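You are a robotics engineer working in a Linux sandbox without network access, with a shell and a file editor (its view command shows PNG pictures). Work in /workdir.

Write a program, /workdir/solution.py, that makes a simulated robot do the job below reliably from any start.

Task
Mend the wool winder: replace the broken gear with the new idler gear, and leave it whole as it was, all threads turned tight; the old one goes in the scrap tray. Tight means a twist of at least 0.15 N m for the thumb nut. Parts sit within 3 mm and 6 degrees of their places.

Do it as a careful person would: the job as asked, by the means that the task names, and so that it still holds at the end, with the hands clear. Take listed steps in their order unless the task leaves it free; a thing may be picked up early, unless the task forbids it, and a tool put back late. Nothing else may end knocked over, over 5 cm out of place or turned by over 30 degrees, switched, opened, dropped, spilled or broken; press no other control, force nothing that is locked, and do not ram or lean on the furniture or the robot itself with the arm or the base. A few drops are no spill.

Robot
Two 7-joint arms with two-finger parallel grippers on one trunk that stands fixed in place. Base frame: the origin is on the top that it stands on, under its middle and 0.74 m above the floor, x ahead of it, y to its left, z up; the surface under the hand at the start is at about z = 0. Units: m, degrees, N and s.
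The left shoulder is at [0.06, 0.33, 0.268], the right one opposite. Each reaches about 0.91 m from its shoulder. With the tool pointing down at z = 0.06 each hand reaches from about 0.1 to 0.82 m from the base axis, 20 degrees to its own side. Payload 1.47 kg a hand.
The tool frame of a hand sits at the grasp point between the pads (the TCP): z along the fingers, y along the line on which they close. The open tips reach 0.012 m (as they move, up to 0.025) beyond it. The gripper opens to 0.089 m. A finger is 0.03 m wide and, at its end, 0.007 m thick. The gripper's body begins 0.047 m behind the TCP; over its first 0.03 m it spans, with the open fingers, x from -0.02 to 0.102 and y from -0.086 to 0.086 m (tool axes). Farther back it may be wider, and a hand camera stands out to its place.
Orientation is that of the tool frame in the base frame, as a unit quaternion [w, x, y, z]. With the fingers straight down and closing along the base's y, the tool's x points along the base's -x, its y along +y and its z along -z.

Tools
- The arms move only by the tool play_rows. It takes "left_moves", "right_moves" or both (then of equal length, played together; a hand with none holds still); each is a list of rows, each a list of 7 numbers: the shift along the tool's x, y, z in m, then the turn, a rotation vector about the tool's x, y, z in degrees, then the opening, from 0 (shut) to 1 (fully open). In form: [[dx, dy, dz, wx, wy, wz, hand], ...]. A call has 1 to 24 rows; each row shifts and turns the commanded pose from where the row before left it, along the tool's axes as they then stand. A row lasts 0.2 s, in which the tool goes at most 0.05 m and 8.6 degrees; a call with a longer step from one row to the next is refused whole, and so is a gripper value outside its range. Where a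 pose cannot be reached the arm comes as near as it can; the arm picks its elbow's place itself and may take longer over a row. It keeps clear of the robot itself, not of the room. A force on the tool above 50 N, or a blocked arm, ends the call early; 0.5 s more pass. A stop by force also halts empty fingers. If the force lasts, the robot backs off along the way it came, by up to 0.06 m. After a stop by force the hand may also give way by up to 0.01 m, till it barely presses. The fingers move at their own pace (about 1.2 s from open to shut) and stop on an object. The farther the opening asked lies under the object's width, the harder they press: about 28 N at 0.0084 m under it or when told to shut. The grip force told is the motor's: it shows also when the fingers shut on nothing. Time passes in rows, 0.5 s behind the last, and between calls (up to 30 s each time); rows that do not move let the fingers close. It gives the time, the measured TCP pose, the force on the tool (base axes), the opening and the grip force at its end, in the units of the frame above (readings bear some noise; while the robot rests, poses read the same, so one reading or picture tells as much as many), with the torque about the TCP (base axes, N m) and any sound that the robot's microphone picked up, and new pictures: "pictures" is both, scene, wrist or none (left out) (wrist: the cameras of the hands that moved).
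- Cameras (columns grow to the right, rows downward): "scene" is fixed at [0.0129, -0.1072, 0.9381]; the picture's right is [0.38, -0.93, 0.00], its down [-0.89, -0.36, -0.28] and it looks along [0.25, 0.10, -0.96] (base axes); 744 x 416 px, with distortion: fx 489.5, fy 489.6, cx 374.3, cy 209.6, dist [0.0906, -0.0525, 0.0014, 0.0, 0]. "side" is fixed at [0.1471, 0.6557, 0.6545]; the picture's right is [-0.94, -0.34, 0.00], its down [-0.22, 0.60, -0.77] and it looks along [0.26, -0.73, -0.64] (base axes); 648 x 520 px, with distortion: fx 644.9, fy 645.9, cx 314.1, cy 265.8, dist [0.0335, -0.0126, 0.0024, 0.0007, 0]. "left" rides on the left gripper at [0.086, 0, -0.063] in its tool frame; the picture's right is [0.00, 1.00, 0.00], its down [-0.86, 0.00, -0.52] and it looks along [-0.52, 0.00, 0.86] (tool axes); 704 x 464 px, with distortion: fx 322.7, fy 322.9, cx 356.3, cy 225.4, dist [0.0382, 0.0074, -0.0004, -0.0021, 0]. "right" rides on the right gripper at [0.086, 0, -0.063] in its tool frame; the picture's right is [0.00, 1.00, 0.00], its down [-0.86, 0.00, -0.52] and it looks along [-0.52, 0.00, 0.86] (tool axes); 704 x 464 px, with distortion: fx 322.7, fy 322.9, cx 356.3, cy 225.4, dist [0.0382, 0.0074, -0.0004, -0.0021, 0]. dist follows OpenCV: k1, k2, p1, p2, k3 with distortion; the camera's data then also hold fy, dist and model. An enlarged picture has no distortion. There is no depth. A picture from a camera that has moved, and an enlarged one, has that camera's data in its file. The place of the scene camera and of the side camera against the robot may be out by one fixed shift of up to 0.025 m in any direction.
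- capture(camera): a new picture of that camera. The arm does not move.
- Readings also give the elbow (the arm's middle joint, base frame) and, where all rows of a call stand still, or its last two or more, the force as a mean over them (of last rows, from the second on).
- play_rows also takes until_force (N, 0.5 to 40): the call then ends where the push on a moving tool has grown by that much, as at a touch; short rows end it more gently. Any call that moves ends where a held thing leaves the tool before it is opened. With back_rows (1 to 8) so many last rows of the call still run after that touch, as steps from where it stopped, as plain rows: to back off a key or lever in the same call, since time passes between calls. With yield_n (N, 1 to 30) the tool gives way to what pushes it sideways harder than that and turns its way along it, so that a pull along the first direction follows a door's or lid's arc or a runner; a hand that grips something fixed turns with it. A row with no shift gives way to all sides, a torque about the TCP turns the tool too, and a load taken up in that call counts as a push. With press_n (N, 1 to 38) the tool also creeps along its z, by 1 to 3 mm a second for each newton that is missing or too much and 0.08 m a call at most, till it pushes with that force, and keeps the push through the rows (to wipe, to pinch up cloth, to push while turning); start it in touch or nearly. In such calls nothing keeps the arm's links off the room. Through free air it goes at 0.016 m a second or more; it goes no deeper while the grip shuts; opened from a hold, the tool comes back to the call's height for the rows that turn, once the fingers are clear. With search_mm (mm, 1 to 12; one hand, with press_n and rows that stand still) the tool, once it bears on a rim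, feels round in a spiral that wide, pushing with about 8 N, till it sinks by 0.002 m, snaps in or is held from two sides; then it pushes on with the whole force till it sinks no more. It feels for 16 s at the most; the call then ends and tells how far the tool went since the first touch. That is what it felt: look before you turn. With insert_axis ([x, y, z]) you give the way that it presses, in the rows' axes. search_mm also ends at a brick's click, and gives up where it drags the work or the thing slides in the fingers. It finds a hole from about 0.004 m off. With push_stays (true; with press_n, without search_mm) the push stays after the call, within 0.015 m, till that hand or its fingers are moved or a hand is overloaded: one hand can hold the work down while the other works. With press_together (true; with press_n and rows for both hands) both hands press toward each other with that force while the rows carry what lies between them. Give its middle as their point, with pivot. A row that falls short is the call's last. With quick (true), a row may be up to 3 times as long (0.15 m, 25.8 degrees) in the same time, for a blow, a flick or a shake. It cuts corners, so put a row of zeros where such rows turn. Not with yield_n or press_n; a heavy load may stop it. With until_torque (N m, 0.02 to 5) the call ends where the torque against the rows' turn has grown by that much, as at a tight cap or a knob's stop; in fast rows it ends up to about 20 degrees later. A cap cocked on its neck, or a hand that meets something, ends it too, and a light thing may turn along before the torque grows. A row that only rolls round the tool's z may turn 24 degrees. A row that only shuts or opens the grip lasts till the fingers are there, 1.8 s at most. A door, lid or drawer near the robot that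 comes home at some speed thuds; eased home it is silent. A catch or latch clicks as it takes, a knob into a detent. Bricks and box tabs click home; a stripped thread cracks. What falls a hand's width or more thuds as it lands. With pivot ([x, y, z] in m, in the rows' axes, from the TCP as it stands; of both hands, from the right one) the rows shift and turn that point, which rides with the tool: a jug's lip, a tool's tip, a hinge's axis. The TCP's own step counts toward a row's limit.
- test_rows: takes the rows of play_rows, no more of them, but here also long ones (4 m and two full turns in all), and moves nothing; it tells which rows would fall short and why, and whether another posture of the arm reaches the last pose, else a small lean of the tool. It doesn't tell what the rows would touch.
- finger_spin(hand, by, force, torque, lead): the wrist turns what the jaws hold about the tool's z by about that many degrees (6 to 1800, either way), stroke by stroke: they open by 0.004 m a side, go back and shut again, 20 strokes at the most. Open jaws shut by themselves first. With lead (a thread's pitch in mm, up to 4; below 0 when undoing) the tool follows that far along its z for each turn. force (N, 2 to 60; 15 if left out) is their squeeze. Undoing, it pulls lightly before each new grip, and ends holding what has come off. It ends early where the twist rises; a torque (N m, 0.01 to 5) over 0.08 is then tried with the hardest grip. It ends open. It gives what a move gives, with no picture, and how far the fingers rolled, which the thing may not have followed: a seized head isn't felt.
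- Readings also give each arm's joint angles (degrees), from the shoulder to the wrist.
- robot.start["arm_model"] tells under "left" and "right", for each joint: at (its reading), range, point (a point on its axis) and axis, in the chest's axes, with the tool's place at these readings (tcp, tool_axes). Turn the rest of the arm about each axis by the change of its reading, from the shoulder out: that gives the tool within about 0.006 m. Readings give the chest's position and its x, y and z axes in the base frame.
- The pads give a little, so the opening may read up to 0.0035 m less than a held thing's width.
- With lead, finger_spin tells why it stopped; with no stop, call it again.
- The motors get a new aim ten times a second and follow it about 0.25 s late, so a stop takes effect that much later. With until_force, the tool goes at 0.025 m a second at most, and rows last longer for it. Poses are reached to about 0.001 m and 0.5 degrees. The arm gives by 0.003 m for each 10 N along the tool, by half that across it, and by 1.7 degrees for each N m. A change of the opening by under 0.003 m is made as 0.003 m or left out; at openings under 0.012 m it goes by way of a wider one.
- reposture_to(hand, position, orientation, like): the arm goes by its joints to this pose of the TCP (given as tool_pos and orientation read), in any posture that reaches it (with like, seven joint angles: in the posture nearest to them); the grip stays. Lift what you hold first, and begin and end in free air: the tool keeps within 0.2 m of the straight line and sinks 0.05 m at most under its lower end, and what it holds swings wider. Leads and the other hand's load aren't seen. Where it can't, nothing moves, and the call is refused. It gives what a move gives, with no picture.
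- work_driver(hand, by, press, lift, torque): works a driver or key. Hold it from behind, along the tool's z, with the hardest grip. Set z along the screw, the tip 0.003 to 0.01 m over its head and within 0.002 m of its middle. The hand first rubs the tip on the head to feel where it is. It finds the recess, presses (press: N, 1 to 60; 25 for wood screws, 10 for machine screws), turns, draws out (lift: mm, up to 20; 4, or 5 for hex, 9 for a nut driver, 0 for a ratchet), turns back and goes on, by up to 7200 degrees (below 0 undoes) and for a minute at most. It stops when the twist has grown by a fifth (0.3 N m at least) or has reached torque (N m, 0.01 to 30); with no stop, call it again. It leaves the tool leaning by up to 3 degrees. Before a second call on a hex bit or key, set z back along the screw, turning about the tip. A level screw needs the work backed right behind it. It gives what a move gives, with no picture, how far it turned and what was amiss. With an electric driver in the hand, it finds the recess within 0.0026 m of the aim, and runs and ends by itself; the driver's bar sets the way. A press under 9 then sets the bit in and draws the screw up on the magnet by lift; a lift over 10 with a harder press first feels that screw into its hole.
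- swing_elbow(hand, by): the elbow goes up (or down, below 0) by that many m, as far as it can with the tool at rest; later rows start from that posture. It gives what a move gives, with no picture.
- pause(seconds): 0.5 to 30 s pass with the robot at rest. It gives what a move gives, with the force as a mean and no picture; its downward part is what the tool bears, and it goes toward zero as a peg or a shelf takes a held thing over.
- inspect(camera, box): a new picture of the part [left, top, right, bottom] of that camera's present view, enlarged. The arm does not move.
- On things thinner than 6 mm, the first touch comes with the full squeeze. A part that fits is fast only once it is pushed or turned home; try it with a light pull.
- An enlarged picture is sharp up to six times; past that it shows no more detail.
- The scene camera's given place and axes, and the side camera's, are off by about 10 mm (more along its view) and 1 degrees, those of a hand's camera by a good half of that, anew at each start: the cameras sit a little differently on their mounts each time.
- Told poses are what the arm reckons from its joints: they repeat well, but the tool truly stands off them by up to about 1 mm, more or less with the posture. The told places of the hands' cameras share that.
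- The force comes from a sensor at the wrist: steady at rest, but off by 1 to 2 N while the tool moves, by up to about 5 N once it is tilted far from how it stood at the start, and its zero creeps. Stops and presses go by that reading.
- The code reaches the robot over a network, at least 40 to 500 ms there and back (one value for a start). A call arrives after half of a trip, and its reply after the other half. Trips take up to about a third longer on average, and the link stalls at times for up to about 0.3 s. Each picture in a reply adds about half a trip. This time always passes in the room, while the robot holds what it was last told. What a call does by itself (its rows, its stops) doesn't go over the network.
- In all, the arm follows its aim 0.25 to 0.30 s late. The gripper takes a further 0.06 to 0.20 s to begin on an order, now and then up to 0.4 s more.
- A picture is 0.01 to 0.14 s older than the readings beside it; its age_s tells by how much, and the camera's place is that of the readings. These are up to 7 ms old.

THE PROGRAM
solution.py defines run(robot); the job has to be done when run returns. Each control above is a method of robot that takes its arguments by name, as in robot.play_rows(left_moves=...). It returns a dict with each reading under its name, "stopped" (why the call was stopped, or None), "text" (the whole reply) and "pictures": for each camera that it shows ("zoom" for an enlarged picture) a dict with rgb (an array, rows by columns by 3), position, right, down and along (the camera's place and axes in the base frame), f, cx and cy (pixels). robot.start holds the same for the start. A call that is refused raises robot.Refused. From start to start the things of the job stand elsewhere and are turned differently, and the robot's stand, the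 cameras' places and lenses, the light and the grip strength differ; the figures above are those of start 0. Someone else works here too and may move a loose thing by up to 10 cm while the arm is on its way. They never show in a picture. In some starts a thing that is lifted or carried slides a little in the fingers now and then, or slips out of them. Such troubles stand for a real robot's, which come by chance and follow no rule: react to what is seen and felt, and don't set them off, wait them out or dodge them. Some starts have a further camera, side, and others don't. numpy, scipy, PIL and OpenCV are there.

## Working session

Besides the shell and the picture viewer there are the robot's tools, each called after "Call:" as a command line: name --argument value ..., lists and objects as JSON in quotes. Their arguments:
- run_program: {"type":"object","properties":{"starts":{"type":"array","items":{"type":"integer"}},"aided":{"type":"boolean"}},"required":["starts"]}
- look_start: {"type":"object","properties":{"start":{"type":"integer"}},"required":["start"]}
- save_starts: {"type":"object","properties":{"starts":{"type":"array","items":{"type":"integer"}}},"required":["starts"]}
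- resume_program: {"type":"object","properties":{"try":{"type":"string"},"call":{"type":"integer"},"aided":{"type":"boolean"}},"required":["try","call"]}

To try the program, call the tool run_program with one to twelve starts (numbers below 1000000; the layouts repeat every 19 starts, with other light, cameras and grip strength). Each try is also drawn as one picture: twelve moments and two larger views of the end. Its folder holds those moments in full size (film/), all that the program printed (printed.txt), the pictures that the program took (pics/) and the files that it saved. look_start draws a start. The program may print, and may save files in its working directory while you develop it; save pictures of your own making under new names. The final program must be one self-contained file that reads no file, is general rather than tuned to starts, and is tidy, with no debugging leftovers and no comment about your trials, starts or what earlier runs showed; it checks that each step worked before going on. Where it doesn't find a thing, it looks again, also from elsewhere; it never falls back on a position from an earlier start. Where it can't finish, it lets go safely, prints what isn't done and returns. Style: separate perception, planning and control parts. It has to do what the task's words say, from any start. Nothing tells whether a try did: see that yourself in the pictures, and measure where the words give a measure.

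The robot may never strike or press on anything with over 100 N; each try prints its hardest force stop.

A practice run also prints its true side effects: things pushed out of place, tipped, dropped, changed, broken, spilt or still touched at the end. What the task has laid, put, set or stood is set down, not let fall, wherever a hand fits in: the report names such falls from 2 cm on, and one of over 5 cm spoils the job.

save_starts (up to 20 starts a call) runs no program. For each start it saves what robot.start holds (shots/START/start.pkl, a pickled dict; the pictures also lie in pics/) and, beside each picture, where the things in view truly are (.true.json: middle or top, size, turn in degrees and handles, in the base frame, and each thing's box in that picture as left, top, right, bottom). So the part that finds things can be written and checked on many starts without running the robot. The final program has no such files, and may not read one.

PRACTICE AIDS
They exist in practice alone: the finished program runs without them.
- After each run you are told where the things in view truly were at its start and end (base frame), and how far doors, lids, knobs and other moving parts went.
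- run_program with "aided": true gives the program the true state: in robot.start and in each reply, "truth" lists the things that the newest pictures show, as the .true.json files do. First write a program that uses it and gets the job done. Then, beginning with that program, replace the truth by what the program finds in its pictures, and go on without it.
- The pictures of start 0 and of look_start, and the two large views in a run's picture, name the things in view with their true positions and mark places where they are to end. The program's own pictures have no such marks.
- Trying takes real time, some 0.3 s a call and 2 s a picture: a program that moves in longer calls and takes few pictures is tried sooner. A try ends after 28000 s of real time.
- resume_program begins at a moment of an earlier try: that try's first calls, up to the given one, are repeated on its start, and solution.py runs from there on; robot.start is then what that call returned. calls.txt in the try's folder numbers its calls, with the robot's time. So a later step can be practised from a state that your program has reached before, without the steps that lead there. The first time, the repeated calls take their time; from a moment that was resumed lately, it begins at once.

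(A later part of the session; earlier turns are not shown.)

```bash
cd /workdir; cat dev/p1_geometry.py dev/p4_fit.py dev/p5_find.py
```

```text
"""Mend the wool winder: strip it down to its gears, swap the idler, and build it up again."""
from functools import cache, cached_property, partial

import cv2
import numpy as np
from scipy import ndimage, optimize
from scipy.spatial.transform import Rotation

MM = 0.001
UP = np.array([0.0, 0.0, 1.0])


# ======================================================================================
# Geometry: poses are 4 x 4 matrices, lengths are in m, angles in degrees
# ======================================================================================

def pose(position=(0, 0, 0), rotation=None):
    T = np.eye(4)
    T[:3, 3] = position
    if rotation is not None:
        T[:3, :3] = rotation
    return T


def turn(axis, degrees):
    """A pure rotation about 'x', 'y', 'z' or a unit vector."""
    axis = np.eye(3)['xyz'.index(axis)] if isinstance(axis, str) else np.asarray(axis, float)
    return pose(rotation=Rotation.from_rotvec(axis * np.radians(degrees)).as_matrix())


def upright(x, y, z, yaw):
    return pose((x, y, z)) @ turn('z', yaw)


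def inverse(T):
    return pose(-T[:3, :3].T @ T[:3, 3], T[:3, :3].T)


def carry(T, points):
    return np.asarray(points, float) @ T[:3, :3].T + T[:3, 3]


def shifted(T, shift):
    return pose(T[:3, 3] + shift, T[:3, :3])


def raised(T, height):
    return shifted(T, UP * height)


def nudged(T, step):
    """T shifted by step[:3] and turned about its own origin by step[3:], both in outer axes."""
    return pose(T[:3, 3] + step[:3], Rotation.from_rotvec(step[3:], degrees=True).as_matrix() @ T[:3, :3])


def difference(A, B):
    """The step that nudges A into B."""
    spin = Rotation.from_matrix(B[:3, :3] @ A[:3, :3].T).as_rotvec(degrees=True)
    return np.concatenate([B[:3, 3] - A[:3, 3], spin])


def heading(T):
    return np.degrees(np.arctan2(T[1, 0], T[0, 0]))


def lean(T):
    return np.degrees(np.arccos(np.clip(T[2, 2], -1, 1)))


def wrap(angle, period=360.0):
    return (angle + period / 2) % period - period / 2


def unit(v):
    v = np.asarray(v, float)
    return v / np.maximum(np.linalg.norm(v, axis=-1, keepdims=True), 1e-12)


def flat(T):
    return T[:2, 3]


def distance(a, b):
    return float(np.linalg.norm(np.asarray(a) - np.asarray(b)))


# ======================================================================================
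# Perception: cameras, and fitting shapes to the edges in their pictures
# ======================================================================================

class Mount:
    """What is learnt about a camera: its true place as a step in its own axes, and the bench's colour in it."""

    def __init__(self):
        self.step = np.zeros(6)
        self.bench = None


class View:
    """One picture, with its camera and the bodies, such as fingers, that stand in it."""

    def __init__(self, picture, mount=None, blockers=()):
        axes = np.column_stack([picture['right'], picture['down'], picture['along']])
        self.told = pose(picture['position'], Rotation.from_matrix(axes).as_matrix())
        self.mount = mount or Mount()
        self.blockers = list(blockers)
        self.rgb = np.asarray(picture['rgb'])
        self.size = np.array(self.rgb.shape[1::-1])
        self.focal = np.array([picture['f'], picture.get('fy', picture['f'])])
        self.centre = np.array([picture['cx'], picture['cy']])
        self.dist = np.asarray(picture.get('dist', np.zeros(5)), float)

    @cached_property
    def channels(self):
        """Brightness and two colour differences, to find edges in."""
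        red, green, blue = np.sqrt(self.rgb.astype(np.float32) / 255).transpose(2, 0, 1)
        return np.dstack([(red + green + blue) / 3, 2 * (red - green), 1.4 * (green - blue)])

    @cached_property
    def tints(self):
        """Masks of the pixels by tint. Colours count against the bench's, the commonest in a camera's first view."""
        level = np.log(cv2.GaussianBlur(self.rgb.astype(np.float32), (0, 0), 0.9) + 8)
        chroma = level[..., [0, 2]] - level[..., [1]]
        if self.mount.bench is None:
            counts, a, b = np.histogram2d(*chroma.reshape(-1, 2).T, bins=100, range=[[-1, 1], [-1, 1]])
            i, j = np.unravel_index(ndimage.gaussian_filter(counts, 1.0).argmax(), counts.shape)
            self.mount.bench = np.array([a[i], b[j]]) + 0.01
        redder, bluer = (chroma - self.mount.bench).transpose(2, 0, 1)
        bench = np.hypot(redder / 0.07, bluer / 0.14) < 1
        red = redder > 0.62
        yellow = ~red & (bluer < -0.05 - 0.7 * np.maximum(redder, 0.25))
        pale = ~bench & ~yellow & (redder < 0.27) & (level[..., 1] > np.log(60))
        return {'bench': bench, 'any': ~bench, 'red': red, 'yellow': yellow, 'pale': pale}

    @property
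    def camera(self):
        return self.told @ nudged(np.eye(4), self.mount.step)

    @property
    def eye(self):
        return self.camera[:3, 3]

    def project(self, points, camera=None):
        local = carry(inverse(self.camera if camera is None else camera), np.atleast_2d(points))
        depth = np.maximum(local[:, 2], 1e-4)
        x, y = np.clip(local[:, 0] / depth, -1.6, 1.6), np.clip(local[:, 1] / depth, -1.6, 1.6)
        k1, k2, p1, p2, k3 = self.dist
        r2 = x * x + y * y
        scale = 1 + r2 * (k1 + r2 * (k2 + r2 * k3))
        return self.centre + self.focal * np.column_stack([x * scale + 2 * p1 * x * y + p2 * (r2 + 2 * x * x),
                                                           y * scale + p1 * (r2 + 2 * y * y) + 2 * p2 * x * y])

    def covered(self, bodies):
        """The mask of the pixels that the bodies cover."""
        columns, rows = np.meshgrid(*[np.arange(1.5, n, 4) for n in self.size])
        matrix = np.array([[self.focal[0], 0, self.centre[0]], [0, self.focal[1], self.centre[1]], [0, 0, 1]])
        plain = cv2.undistortPoints(np.dstack([columns, rows]).reshape(-1, 1, 2), matrix, self.dist)[:, 0]
        coarse = hidden(carry(self.camera, 2 * lifted(plain, 1.0)), self.eye, bodies).reshape(rows.shape)
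        return cv2.resize(coarse.astype(np.uint8), tuple(self.size), interpolation=cv2.INTER_NEAREST) > 0

    def inside(self, pixels, border=0):
        return np.all((pixels >= border) & (pixels <= self.size - 1 - border), axis=-1)

    def pixels_per_metre(self, point):
        return self.focal[0] / max(carry(inverse(self.camera), point)[2], 0.02)


def sample(image, pixels, border=cv2.BORDER_REPLICATE):
    """The image's values at an array of pixel places, of two or three dimensions."""
    places = np.asarray(pixels, np.float32)
    grid = places.reshape(len(places), -1, 2)
    values = cv2.remap(image, grid, None, cv2.INTER_LINEAR, borderMode=border)
    return values.reshape(places.shape[:-1] + image.shape[2:])


class Match:
    """The edge points of a shape in one view, each with the picture's edge nearest to it."""

    def __init__(self, view, shape, T, others, reach):
        self.view = view
        points, tangents = map(np.vstack, zip(*shape.edges(carry(inverse(T), view.eye))))
        world = carry(T, points)
        pixels = view.project(world)
        along = view.project(world + 1e-4 * tangents @ T[:3, :3].T) - pixels
        scale = view.pixels_per_metre(carry(T, shape.middle))
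        keep = np.flatnonzero(view.inside(pixels, 4) & (np.linalg.norm(along, axis=1) > 2e-5 * scale))
        bodies = [(shape.pieces, T, -0.25 * MM)] + [(s.pieces, S, 0.5 * MM) for s, S in others] + view.blockers
        keep = keep[~hidden(world[keep], view.eye, bodies)]
        self.index, self.points, self.pixels = keep, points[keep], pixels[keep]
        self.normals = unit(along[keep]) @ [[0, 1], [-1, 0]]
        self.noise = np.hypot(0.4, 0.12 * MM * scale)
        self.scale = scale
        self.offsets, self.strength = np.zeros((2, len(keep)))
        if len(keep):
            self._search(max(2.5, reach * scale))
        self.targets = self.pixels + self.normals * self.offsets[:, None]

    def _search(self, reach):
        stride = max(0.5, reach / 14)
        steps = np.arange(-np.ceil(reach / stride) - 4, np.ceil(reach / stride) + 5) * stride
        across = self.pixels[:, None] + steps[None, :, None] * self.normals[:, None]
        sideways = (self.normals @ [[0, 1], [-1, 0]])[:, None] * max(0.8, 0.25 * MM * self.scale)
        profile = np.mean([sample(self.view.channels, across + k * sideways) for k in (-2, -1, 0, 1, 2)], axis=0)
        width = max(1.0, 0.8 / stride)
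        slope = np.linalg.norm(ndimage.gaussian_filter1d(profile, width, axis=1, order=1), axis=2) * width
        left, middle, right = slope[:, :-2], slope[:, 1:-1], slope[:, 2:]
        merit = middle / (middle + 0.03) * np.exp(-0.5 * (steps[1:-1] / (0.7 * reach)) ** 2)
        merit *= (middle >= left) & (middle > right) & (np.abs(steps[1:-1]) <= reach)
        best = (np.arange(len(merit)), merit.argmax(axis=1))
        peak = 0.5 * (left[best] - right[best]) / np.minimum(left[best] - 2 * middle[best] + right[best], -1e-9)
        self.offsets = steps[1:-1][best[1]] + np.clip(peak, -1, 1) * stride
        self.strength = np.clip((middle[best] - 0.004) / 0.012, 0, 1) * (merit[best] > 0)

    def misfit(self, T, camera):
        """How far each point lies off its picture edge, in units of the noise."""
        pixels = self.view.project(carry(T, self.points), camera)
        return ((pixels - self.targets) * self.normals).sum(axis=1) / self.noise


class Fit:
    """A fitted pose; score is the share of the edges in sight that lie on picture edges."""

    def __init__(self, T, matches):
        self.pose = T
        self.count = sum(len(m.points) for m in matches)
        on_edge = sum((m.strength * (np.abs(m.offsets) < 2.5 * m.noise)).sum() for m in matches)
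        self.score = on_edge / (self.count + 15)


ON_TOP = (0.02, 0.02, 1e-6, 1e-4, 1e-4, 20)     # how freely a pose may change: sliding on a level top
LOOSE = (0.02, 0.02, 0.02, 20, 20, 20)
IN_FINGERS = (0.004, 0.0003, 0.004, 0.4, 8, 1.5)
NEAR = (4, 2.5, 1.5, 1, 0.7, 0.7)
FAR = (12, 8, 6, 4, 2.5, 1.5, 1)
MOUNT_PLAY = np.array([0.005, 0.005, 0.009, 0.7, 0.7, 0.7])
PROBE = np.array([1e-5, 1e-5, 1e-5, 1e-2, 1e-2, 1e-2])


def fit_shape(views, shape, guess, freedom=ON_TOP, reaches=NEAR, others=(), mount=None, axes=np.eye(3)):
    """Move the shape from the guess, as freely along the axes as told, until its edges lie on those of the pictures.

    The edges are sought within each of the reaches (mm) in turn. A mount that is given is fitted too."""
    def moved(state):
        return nudged(guess, (state[:6].reshape(2, 3) @ axes.T).ravel())

    def misfits(state, matches):
        T = moved(state)
        return np.concatenate([m.misfit(T, m.view.told @ nudged(np.eye(4), state[6:]) if m.view.mount is mount
                                        else cameras[m.view]) for m in matches])

    state = np.concatenate([np.zeros(6), mount.step if mount else []])
    spread = np.concatenate([freedom, MOUNT_PLAY if mount else []])
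    probes = np.diag(np.tile(PROBE, 2)[:len(state)])
    cameras = {view: view.camera for view in views}
    for reach in reaches:
        matches = [Match(view, shape, moved(state), others, reach * MM) for view in views]
        strength = np.concatenate([m.strength for m in matches])
        if strength.sum() < 8:
            break
        tolerance = np.concatenate([np.full(len(m.points), max(1.2, 0.3 * reach * MM * m.scale / m.noise))
                                    for m in matches])
        error = misfits(state, matches)
        slopes = np.column_stack([(misfits(state + probe, matches) - error) / probe.sum() for probe in probes])
        change = np.zeros(len(state))
        for _ in range(8):
            weight = strength / (1 + ((error + slopes @ change) / tolerance) ** 2) ** 2 / (2 * tolerance) ** 2
            change = -np.linalg.solve(slopes.T @ (slopes * weight[:, None]) + np.diag(spread ** -2.0),
                                      slopes.T @ (weight * error) + state * spread ** -2.0)
        state = state + change
        if mount:
            mount.step = state[6:]
    return Fit(moved(state), [Match(view, shape, moved(state), others, 0.7 * MM) for view in views])


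# ======================================================================================
# Perception: finding things by their outlines and tints
# ======================================================================================

class Grid:
    """Square cells on a level plane; the first index runs along x."""

    def __init__(self, low, high, cell):
        self.low, self.cell = np.asarray(low, float), cell
        self.shape = tuple(np.ceil((np.asarray(high) - self.low) / cell).astype(int) + 1)

    def points(self, z):
        i, j = np.indices(self.shape)
        return np.dstack([self.low[0] + i * self.cell, self.low[1] + j * self.cell, np.full(self.shape, z)])

    def index(self, points):
        cells = np.rint((points[..., :2] - self.low) / self.cell).astype(int)
        return np.clip(cells[..., 0], 0, self.shape[0] - 1), np.clip(cells[..., 1], 0, self.shape[1] - 1)

    def fill(self, image, points, value):
        """Paint the convex hull of the points."""
        corners = np.rint((points[:, 1::-1] - self.low[::-1]) / self.cell * 16).astype(np.int32)
        cv2.fillConvexPoly(image, cv2.convexHull(corners), value, shift=4)

    def redraw(self, view, image, z):
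        """The view's image as it falls on the cells at that height; 0 outside the picture."""
        pixels = view.project(self.points(z).reshape(-1, 3)).reshape(self.shape + (2,))
        return sample(image.astype(np.float32), pixels, cv2.BORDER_CONSTANT)


def disc(radius):
    return cv2.getStructuringElement(cv2.MORPH_ELLIPSE, (2 * int(round(radius)) + 1,) * 2)


def stencil(shape, T, eye, z, cell):
    """Weights that add up to 1 over the shape's outline, as the eye sees it on a plane, and to -1 just around it."""
    def fallen(points):
        return (eye + (points - eye) * (z - eye[2]) / (points[:, 2:] - eye[2]))[:, :2] - flat(T)

    band = max(2, 0.006 / cell)
    half = (np.ceil(np.abs(fallen(carry(T, shape.corners))).max() / cell) + band + 2) * cell
    grid = Grid((-half, -half), (half - cell / 2,) * 2, cell)
    inside = np.zeros(grid.shape, np.uint8)
    for piece in shape.pieces:
        grid.fill(inside, fallen(carry(T, piece.corners)), 1)
    around = cv2.dilate(inside, disc(band + 1)) - cv2.dilate(inside, disc(1))
    return (inside / inside.sum() - around / around.sum()).astype(np.float32)


class Search:
    """Where in one view a thing could be, by how well its outline covers pixels of its tint and stands out."""

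    def __init__(self, view, thing, known):
        self.view, self.thing = view, thing
        blocked = view.covered(view.blockers)
        self.evidence = []
        for tint, shape in (('any', thing.shape), (thing.tint, thing.tinted)):
            explained = view.covered([(other.shape.pieces, other.pose, 0.002) for other in known
                                      if tint in ('any', other.tint)])
            self.evidence.append((np.where(blocked | explained, 0, np.where(view.tints[tint], 0.5, -0.5)), shape))

    def scan(self, centre, span, stances):
        """For the cells round the centre, the best merit of the stances (poses over the origin) and which has it."""
        shape = self.thing.shape
        cell = float(np.clip(shape.radius / 20, 0.001, 0.004))
        z = np.mean([carry(stance, shape.middle)[2] for stance in stances])
        grid = Grid(centre - span - 2 * shape.radius, centre + span + 2 * shape.radius, cell)
        merits = np.zeros((len(stances),) + grid.shape, np.float32)
        for image, shape in self.evidence:
            plan = grid.redraw(self.view, image, z)
            for merit, stance in zip(merits, stances):
                weights = stencil(shape, shifted(stance, [*centre, 0]), self.view.eye, z, cell)
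                merit += cv2.filter2D(plan, -1, weights, borderType=cv2.BORDER_CONSTANT) / 2
        places = grid.points(0.0)
        merits[:, np.abs(places[..., :2] - centre).max(axis=2) > span] = 0
        return places, merits

    def candidates(self, centre, span, stances, count=3):
        """The likeliest poses, each with its merit (1 at best)."""
        places, merits = self.scan(np.asarray(centre, float), span, stances)
        best = merits.max(axis=0)
        found = []
        for _ in range(count):
            peak = np.unravel_index(best.argmax(), best.shape)
            if best[peak] < 0.2:
                break
            best[np.linalg.norm(places - places[peak], axis=2) < self.thing.shape.radius] = 0
            near, local = self.scan(places[peak][:2], 0.01 + 0.4 * self.thing.shape.radius, stances)
            k, i, j = np.unravel_index(local.argmax(), local.shape)
            found.append((float(local[k, i, j]), shifted(stances[k], near[i, j])))
        return sorted(found, key=lambda pair: -pair[0])


def stances_of(thing, z=0.0):
    """The thing standing over the origin at that height, at every turn that looks different."""
    stride = 5 if thing.period == 20 else 7.5
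    return [upright(0, 0, z, yaw) for yaw in np.arange(0, max(thing.period, 1), stride)]


def tint_share(view, thing, T):
    """The share of the thing's surface in sight that has its tint."""
    points = carry(T, thing.tinted.skin)
    pixels = view.project(points)
    seen = view.inside(pixels) & ~hidden(points, view.eye, view.blockers + [(thing.shape.pieces, T, -0.5 * MM)])
    return float(sample(view.tints[thing.tint].astype(np.float32), pixels[seen]).mean()) if seen.any() else 0.0


def recognise(view, thing, guess, others, freedom=ON_TOP, reaches=NEAR, axes=np.eye(3)):
    """The thing's pose near the guess, or None if the view doesn't show it there."""
    turns = (0, 7, -7) if thing.period == 20 else (0,)
    fit = max((fit_shape([view], thing.shape, guess @ turn('z', yaw), freedom, reaches, others, axes=axes)
               for yaw in turns), key=lambda fit: fit.score)
    if fit.score < 0.45 or tint_share(view, thing, fit.pose) < 0.25:
        return None
    return fit.pose if thing.period else fit.pose @ turn('z', -heading(inverse(guess) @ fit.pose))


def surroundings(thing, T, margin):
    """The corners of a box round the thing."""
    corners = carry(T, thing.shape.corners)
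    return np.vstack([corners + margin * step for step in np.vstack([np.eye(3)[:2], -np.eye(3)[:2]])])


def rough_mount(views, winder, known):
    """A first guess at the winder's pose and at the sideways shift of the camera that took all the views."""
    seen = []
    for view in views:
        found = Search(view, winder, known).candidates(flat(winder.pose), 0.035, [turn('z', heading(winder.pose))], 1)
        seen += [(view, view.project(carry(T, winder.shape.middle))) for _, T in found]

    def misfits(state):
        middle = carry(winder.pose, winder.shape.middle) + [*state[:2], 0]
        errors = [view.project(middle, view.camera @ pose((*state[2:], 0))) - pixel for view, pixel in seen]
        return np.concatenate([np.ravel(errors), state / 0.01])

    state = optimize.least_squares(misfits, np.zeros(4), loss='soft_l1', x_scale=0.01).x
    return shifted(winder.pose, [*state[:2], 0]), np.array([*state[2:], 0, 0, 0, 0])
```

```bash
cd /workdir; cat dev/harness.py; cat dev/ov.py; cat dev/ed.py; cat dev/mkcore.sh; cat solution.py
```

```text
"""dev only: logging wrapper"""
import sys,time,json,pickle,traceback,os
sys.path.insert(0,'/workdir/dev')
import numpy as np, core
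from core import *
np.set_printoptions(suppress=True,precision=2,linewidth=200)
LOG=None
def log(*a):
    LOG.write(' '.join(str(x) for x in a)+'\n'); LOG.flush()
def fmt(T):
    e=Rotation.from_matrix(T[:3,:3]).as_euler('xyz',degrees=True)
    return '(%.2f %.2f %.2f | %.1f %.1f %.1f)'%(*(T[:3,3]*1000),*e)
class Proxy:
    def __init__(s,robot,n=0):
        s._r=robot; s.start=robot.start; s.Refused=robot.Refused; s.n=n; s.truth={}; s.job=None
    def __getattr__(s,name):
        if name.startswith('__'): raise AttributeError(name)
        f=getattr(s._r,name)
        def call(**kw):
            s.n+=1
            fr=sys._getframe(1); names=[]
            while fr and len(names)<9:
                n=fr.f_code.co_name
                if n not in('ask','act','play','attempt','run','main','<module>','w'): names.append(n)
                if n=='attempt': break
                fr=fr.f_back
            where='/'.join(names[::-1])
            try: r=f(**kw)
            except s.Refused as e:
                log('#%d'%s.n,where,name,'REFUSED',e); raise
            for t in r.get('truth',[]) or []: s.truth[t['name']]=t
            if name in('capture','inspect'): log('#%d'%s.n,where,name,kw.get('camera'),kw.get('box','')); s.fresh={t['name'] for t in r.get('truth',[]) or []}; return r
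            if name=='test_rows': log('#%d'%s.n,where,name,r['text'][:200].replace('\n',' ')); return r
            h='left' if 'left_moves' in kw or kw.get('hand')=='left' else 'right'
            w,x,y,z=r[h+'_orientation']; T=pose(r[h+'_tool_pos'],Rotation.from_quat([x,y,z,w]).as_matrix())@DOWN
            ex=[l[:260] for l in r['text'].split('\n') if not l.startswith(('t:','left_','right_','chest','left joints','right joints'))]
            ex=[l if 'changed by as much' not in l else 'TOUCH' for l in ex]
            z0=np.zeros(6)
            if s.job: z0=[k for k in s.job.crew.hands if k.side==h][0].zero
            j=r[h+'_joint angles']
            log('#%d'%s.n,'%.0fs'%r['t'],where,h[0],fmt(T),'F',np.round(r[h+'_ft_force']-z0[:3],1),'Tz %.3f'%(r[h+'_torque'][2]-z0[5]),'w %.1f/%.0f'%(r[h+'_grip_width']*1000,r[h+'_finger_force']),'j3 %.0f j7 %.0f'%(j[2],j[6]),*ex)
            return r
        return call
NAMES={'cone':'winding cone','new gear':'idler gear','winder':'broken gear'}
def install(P):
    fs=core.fit_shape; rec=core.recognise; cand=core.Search.candidates; sw=core.Crew.sight_winder
    def fit_shape(views,shape,guess,*a,**k):
        f=fs(views,shape,guess,*a,**k); P.fits.append(f)
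        if len(shape.pieces)>12 and shape is not TRAY and sys._getframe(1).f_code.co_name!='<genexpr>': log('    fit winder',fmt(f.pose),'score %.2f n %d'%(f.score,f.count),'mount',k['mount'].step*[1000,1000,1000,1,1,1] if k.get('mount') else '')
        return f
    def recognise(view,thing,guess,*a,**k):
        P.fits=[]; T=rec(view,thing,guess,*a,**k); f=max(P.fits,key=lambda f:f.score)
        t=P.truth.get(NAMES.get(thing.name,thing.name)); tr=''
        if t: tr='mid %s TRUE %s yaw %s tilt %s'%(carry(f.pose,thing.shape.middle)*1000,np.array(t['centre'])*1000,t['yaw'],t['tilt'])
        log('    rec',thing.name,'OK' if T is not None else 'NO',fmt(f.pose),'d',difference(guess,f.pose)*[1000,1000,1000,1,1,1],'score %.2f n %d tint %.2f'%(f.score,f.count,tint_share(view,thing,f.pose)),tr)
        return T
    def candidates(self,*a,**k):
        t=time.process_time(); c=cand(self,*a,**k); log('    cand',self.thing.name,[(round(m,2),*np.round(T[:3,3]*1000).astype(int).tolist(),round(heading(T)),round(lean(T))) for m,T in c],'%.1fs'%(time.process_time()-t)); return c
    core.fit_shape=fit_shape; core.recognise=recognise; core.Search.candidates=candidates; P.fits=[]
def dump(job,name):
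    link=job.crew.link; r=link.robot; link.robot=None; rep=link.reply; link.reply={k:v for k,v in rep.items() if k!='pictures'}
    pickle.dump(job,open(name,'wb')); link.robot=r; link.reply=rep
def load(name):
    job=pickle.load(open(name,'rb')); b=job.bench; f=Bench()
    for o,n in zip(b.parts+[b.tray,b.winder],f.parts+[f.tray,f.winder]):
        for k,v in n.__dict__.items():
            if k not in('pose','last_seen','seated') or k not in o.__dict__: setattr(o,k,v)
    for k,v in f.__dict__.items(): b.__dict__.setdefault(k,v)
    p=b.parts[0]; b.note(p,p.seated,p.pose)
    return job
def chart(job,name):
    h=job.bench.heights(); im=cv2.applyColorMap(np.clip(np.sqrt(h/0.3)*255,0,255).astype(np.uint8),cv2.COLORMAP_JET); im[h==0]=255
    cv2.imwrite(name,im[::-1,::-1])
def main(robot,resume=None,stop=None,hook=None):
    global LOG
    LOG=open('log.txt','w'); first=0
    P=Proxy(robot); install(P)
    if resume:
        job=load(resume); first=job.step_no; P.n=job.call_no; job.crew.link.robot=P
    else: job=Job(P)
    P.job=job
    core.print=lambda *a:(log('PRINT',*a),print('#%d'%P.n,*a))
    if hook: hook(job,P)
    steps=job.steps(); t0=time.time()
    for i,(name,step) in enumerate(steps):
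        if i<first: continue
        if i==stop: break
        job.step_no=i; job.call_no=P.n; dump(job,'state%02d.pkl'%i); log('=== step',i,name,'call',P.n,'real %.0f cpu %.0f'%(time.time()-t0,time.process_time()))
        try: job.attempt(step)
        except Setback: print('GAVE UP at',name); break
        except Exception: print(traceback.format_exc()[-900:]); log(traceback.format_exc()); break
        finally: chart(job,'chart%02d.png'%i)
    else: print('DONE',P.n,'calls')
    job.step_no=i; job.call_no=P.n; dump(job,'state_end.pkl')
import sys,pickle; sys.path.insert(0,'/workdir/dev')
from tools import *; from core import *; import core
from harness import fmt,load
np.set_printoptions(suppress=True,precision=2,linewidth=200)
def job_of(run,name='state_end.pkl'): return load(f'/workdir/runs/{run}/{name}')
def view_of(run,n,job,side=0,width=None):
    f=glob.glob(f'/workdir/runs/{run}/pics/{n:03d}_*.png')[0]; h=job.crew.hands[side]
    v=View(loadpic(f),h.mount); v.tool=v.told@inverse(h.camera)
    if width is not None: v.blockers=[(fingers(width).pieces,v.tool,0.002)]
    return v
def wire(im,v,pieces,T,scale=1,col=(255,255,0)):
    for p in pieces:
        px=(v.project(carry(T,p.corners))+.5)*scale-.5
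        cv2.polylines(im,[cv2.convexHull(np.int32(px*16))],True,col,1,cv2.LINE_AA,4)
def sub(f,*pairs):
    s=open(f).read()
    for a,b in pairs:
        assert s.count(a)==1,(f,a,s.count(a)); s=s.replace(a,b)
    open(f,'w').write(s)
def between(f,a,b,new):
    s=open(f).read(); i=s.index(a); j=s.index(b,i) if b else len(s); open(f,'w').write(s[:i]+new+s[j:])
cd /workdir/dev; cat $(ls p[0-9]*_*.py | sort) > core.py
import sys; sys.path.insert(0,'/workdir/dev')
import harness
def run(robot): harness.main(robot)
```

```bash
cd /workdir/runs; cut -c1-260 021_start1/log.txt | sed -n '/=== step 4/,/=== step 5/p'; echo ......; cut -c1-260 021_start1/log.txt | sed -n '/=== step 7/,$p'
```

```text
=== step 4 take off the bridge plate call 74 real 347 cpu 6
#75 216s lay_aside/take/take_off/travel/go r (315.90 58.10 118.70 | 0.2 -0.4 -90.3) F [0.1 0.  0.3] Tz 0.000 w 47.6/0 j3 38 j7 -26
#76 lay_aside/take/take_off/sight_winder/look inspect right [70, 0, 650, 382]
    fit winder (315.01 47.97 0.12 | -0.1 0.1 90.0) score 0.88 n 786 mount 
#77 220s lay_aside/take/take_off/come_down/go r (314.30 60.40 58.70 | -0.2 -0.0 -90.3) F [-0.4  0.3  0.4] Tz 0.010 w 47.6/0 j3 34 j7 -21
#78 222s lay_aside/take/take_off/close_on/set_opening r (314.30 60.30 58.80 | -0.2 -0.0 -90.3) F [0.1 0.  0. ] Tz 0.000 w 32.0/28 j3 34 j7 -21
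#79 225s lay_aside/take/take_off/go r (314.40 60.40 103.20 | -0.2 -0.0 -90.3) F [-0.1 -0.3 -1.1] Tz -0.020 w 32.0/28 j3 37 j7 -25
#80 lay_aside/set_down/first_in_reach/reaches test_rows right hand would fall short: row 2, 3 (row 2: the arm would meet the other arm; short by 0.04 m and 8.0 degrees; no clear posture reaches the last pose from here; it does with the tool turned by [11.0
#81 lay_aside/set_down/first_in_reach/reaches test_rows right hand would fall short: row 2, 3 (row 2: the arm would meet the other arm; short by 0.038 m and 7.0 degrees; no clear posture reaches the last pose from here; it does with the tool turned by [11.
#82 lay_aside/set_down/first_in_reach/reaches test_rows every row is in reach
#83 230s lay_aside/set_down/travel/go r (387.50 -236.90 66.20 | -0.4 0.0 -135.0) F [ 0.3 -0.1 -1.5] Tz -0.010 w 32.0/28 j3 17 j7 -32
#84 lay_aside/set_down/lower_onto/sight_load/look inspect right [0, 0, 704, 464]
    rec bridge plate OK (378.31 -245.55 39.53 | 0.1 0.5 45.1) d [-0.52  0.03  0.02 -0.37  0.28 -0.2 ] score 0.82 n 268 tint 0.88 mid [ 386.8  -237.02   43.82] TRUE [ 387. -238.   43.] yaw -135.0 tilt 0
#85 232s lay_aside/set_down/lower_onto/go r (387.30 -237.20 31.90 | -0.5 0.3 -135.4) F [ 0.   0.  -1.1] Tz -0.010 w 32.0/28 j3 17 j7 -30
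#86 234s lay_aside/set_down/lower_onto/feel_down r (387.50 -237.00 27.80 | -0.5 0.3 -135.4) F [ 0.3  0.2 -0.1] Tz -0.010 w 32.0/28 j3 17 j7 -29 TOUCH
#87 236s lay_aside/set_down/lower_onto/let_go r (386.90 -237.20 88.10 | -0.3 0.5 -135.5) F [-0.1  0.2 -0.3] Tz -0.010 w 41.7/0 j3 16 j7 -34
=== step 5 put the broken gear in the scrap tray call 87 real 388 cpu 6
......
=== step 7 fit the bridge plate call 113 real 471 cpu 7
#114 fit/take/pick_up/first_in_reach/reaches test_rows every row is in reach
#115 292s fit/take/pick_up/travel/go r (387.00 -237.40 88.10 | -0.0 -0.1 -135.0) F [-0.2 -0.3  0.6] Tz 0.000 w 48.0/0 j3 16 j7 -33
#116 fit/take/pick_up/confirm/measure/look inspect right [72, 0, 651, 382]
    rec bridge plate OK (378.22 -245.81 0.00 | 0.0 0.0 44.5) d [ 0.22  0.19  0.   -0.    0.   -0.41] score 0.74 n 320 tint 0.97 mid [ 386.78 -237.4     4.4 ] TRUE [ 387. -238.    5.] yaw -135.0 tilt 0
#117 296s fit/take/pick_up/come_down/go r (386.90 -237.40 27.40 | 0.0 -0.0 -135.4) F [-0.3 -0.2  0.4] Tz 0.000 w 48.0/0 j3 16 j7 -28
#118 298s fit/take/pick_up/close_on/set_opening r (386.90 -237.30 27.60 | 0.1 -0.0 -135.4) F [-0.2  0.1  0.3] Tz -0.010 w 32.0/26 j3 16 j7 -28
#119 299s fit/take/pick_up/go r (387.20 -236.80 41.80 | 0.0 0.1 -135.4) F [ 0.2 -0.3 -1.2] Tz -0.010 w 32.0/26 j3 16 j7 -30
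#120 303s fit/travel/go r (315.10 59.80 104.10 | 0.0 -0.6 -90.3) F [-0.8  0.3  1.4] Tz -0.090 w 32.0/26 j3 37 j7 -25
#121 fit/sight_load/look inspect right [0, 0, 704, 464]
    rec bridge plate NO (315.09 48.50 78.41 | 0.1 1.8 90.4) d [ 0.13  1.15  1.78 -1.19  0.03  0.82] score 0.27 n 260 tint 0.75 mid [315.01  60.64  82.43] TRUE [315. -12. 107.] yaw -91.0 tilt 22
PRINT Setback: the bridge plate doesn't show in the fingers.
#122 306s back_off r (315.50 59.00 153.60 | -0.2 -0.0 -90.2) F [ 0.2 -0.2 -1.5] Tz 0.000 w 32.0/27 j3 38 j7 -30
#123 308s fit/travel/go r (314.80 59.80 103.30 | 0.3 -0.5 -90.2) F [ 0.1  0.1 -0.2] Tz -0.030 w 32.0/26 j3 37 j7 -25
#124 fit/sight_load/look inspect right [0, 0, 704, 464]
    rec bridge plate NO (314.91 47.45 76.71 | -0.2 2.0 90.5) d [ 0.05  0.01  0.91 -1.55  0.05  0.7 ] score 0.24 n 269 tint 0.77 mid [314.8   59.59  80.69] TRUE [315. -12. 107.] yaw -91.0 tilt 22
PRINT Setback: the bridge plate doesn't show in the fingers.
#125 311s back_off r (314.60 59.80 153.20 | 0.3 -0.3 -90.2) F [ 0.1  0.  -1.3] Tz 0.000 w 32.0/26 j3 38 j7 -29
#126 312s fit/travel/go r (314.90 60.20 103.80 | 0.4 -0.1 -89.7) F [ 0.2  0.  -1.3] Tz 0.000 w 32.0/26 j3 37 j7 -26
#127 fit/sight_load/look inspect right [0, 0, 704, 464]
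    rec bridge plate NO (315.22 48.16 77.31 | -0.2 1.1 91.1) d [ 0.12  0.13  1.1  -1.07  0.04  0.85] score 0.26 n 268 tint 0.74 mid [314.97  60.24  81.47] TRUE [315. -11. 107.] yaw -90.0 tilt 22
PRINT Setback: the bridge plate doesn't show in the fingers.
#128 315s back_off r (314.90 59.50 153.60 | 0.3 -0.0 -89.7) F [ 0.4 -0.2 -1.6] Tz -0.010 w 32.0/26 j3 38 j7 -30
#129 317s fit/travel/go r (314.90 59.80 103.80 | 0.1 -0.1 -90.1) F [-0.3  0.1 -1.4] Tz -0.010 w 32.0/26 j3 36 j7 -25
#130 fit/sight_load/look inspect right [0, 0, 704, 464]
    rec bridge plate NO (315.07 48.27 78.17 | 0.0 0.8 90.8) d [ 0.21  0.64  1.96 -0.76  0.01  0.98] score 0.29 n 268 tint 0.76 mid [314.9   60.33  82.4 ] TRUE [315. -11. 107.] yaw -91.0 tilt 23
PRINT Setback: the bridge plate doesn't show in the fingers.
#131 320s back_off r (316.10 60.00 153.80 | 0.1 -0.1 -90.1) F [-0.1 -0.2 -1.4] Tz -0.010 w 32.0/26 j3 38 j7 -30
#132 321s fit/travel/go r (313.70 59.70 103.40 | 0.1 -0.2 -90.0) F [ 0.4 -0.3 -1.1] Tz 0.030 w 32.0/26 j3 36 j7 -26
#133 fit/sight_load/look inspect right [0, 0, 704, 464]
    rec bridge plate NO (313.71 46.92 76.88 | 0.1 1.1 90.6) d [ 0.03 -0.53  1.03 -0.87  0.04  0.66] score 0.26 n 269 tint 0.72 mid [313.59  59.    81.05] TRUE [314. -12. 107.] yaw -90.0 tilt 23
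PRINT Setback: the bridge plate doesn't show in the fingers.
```

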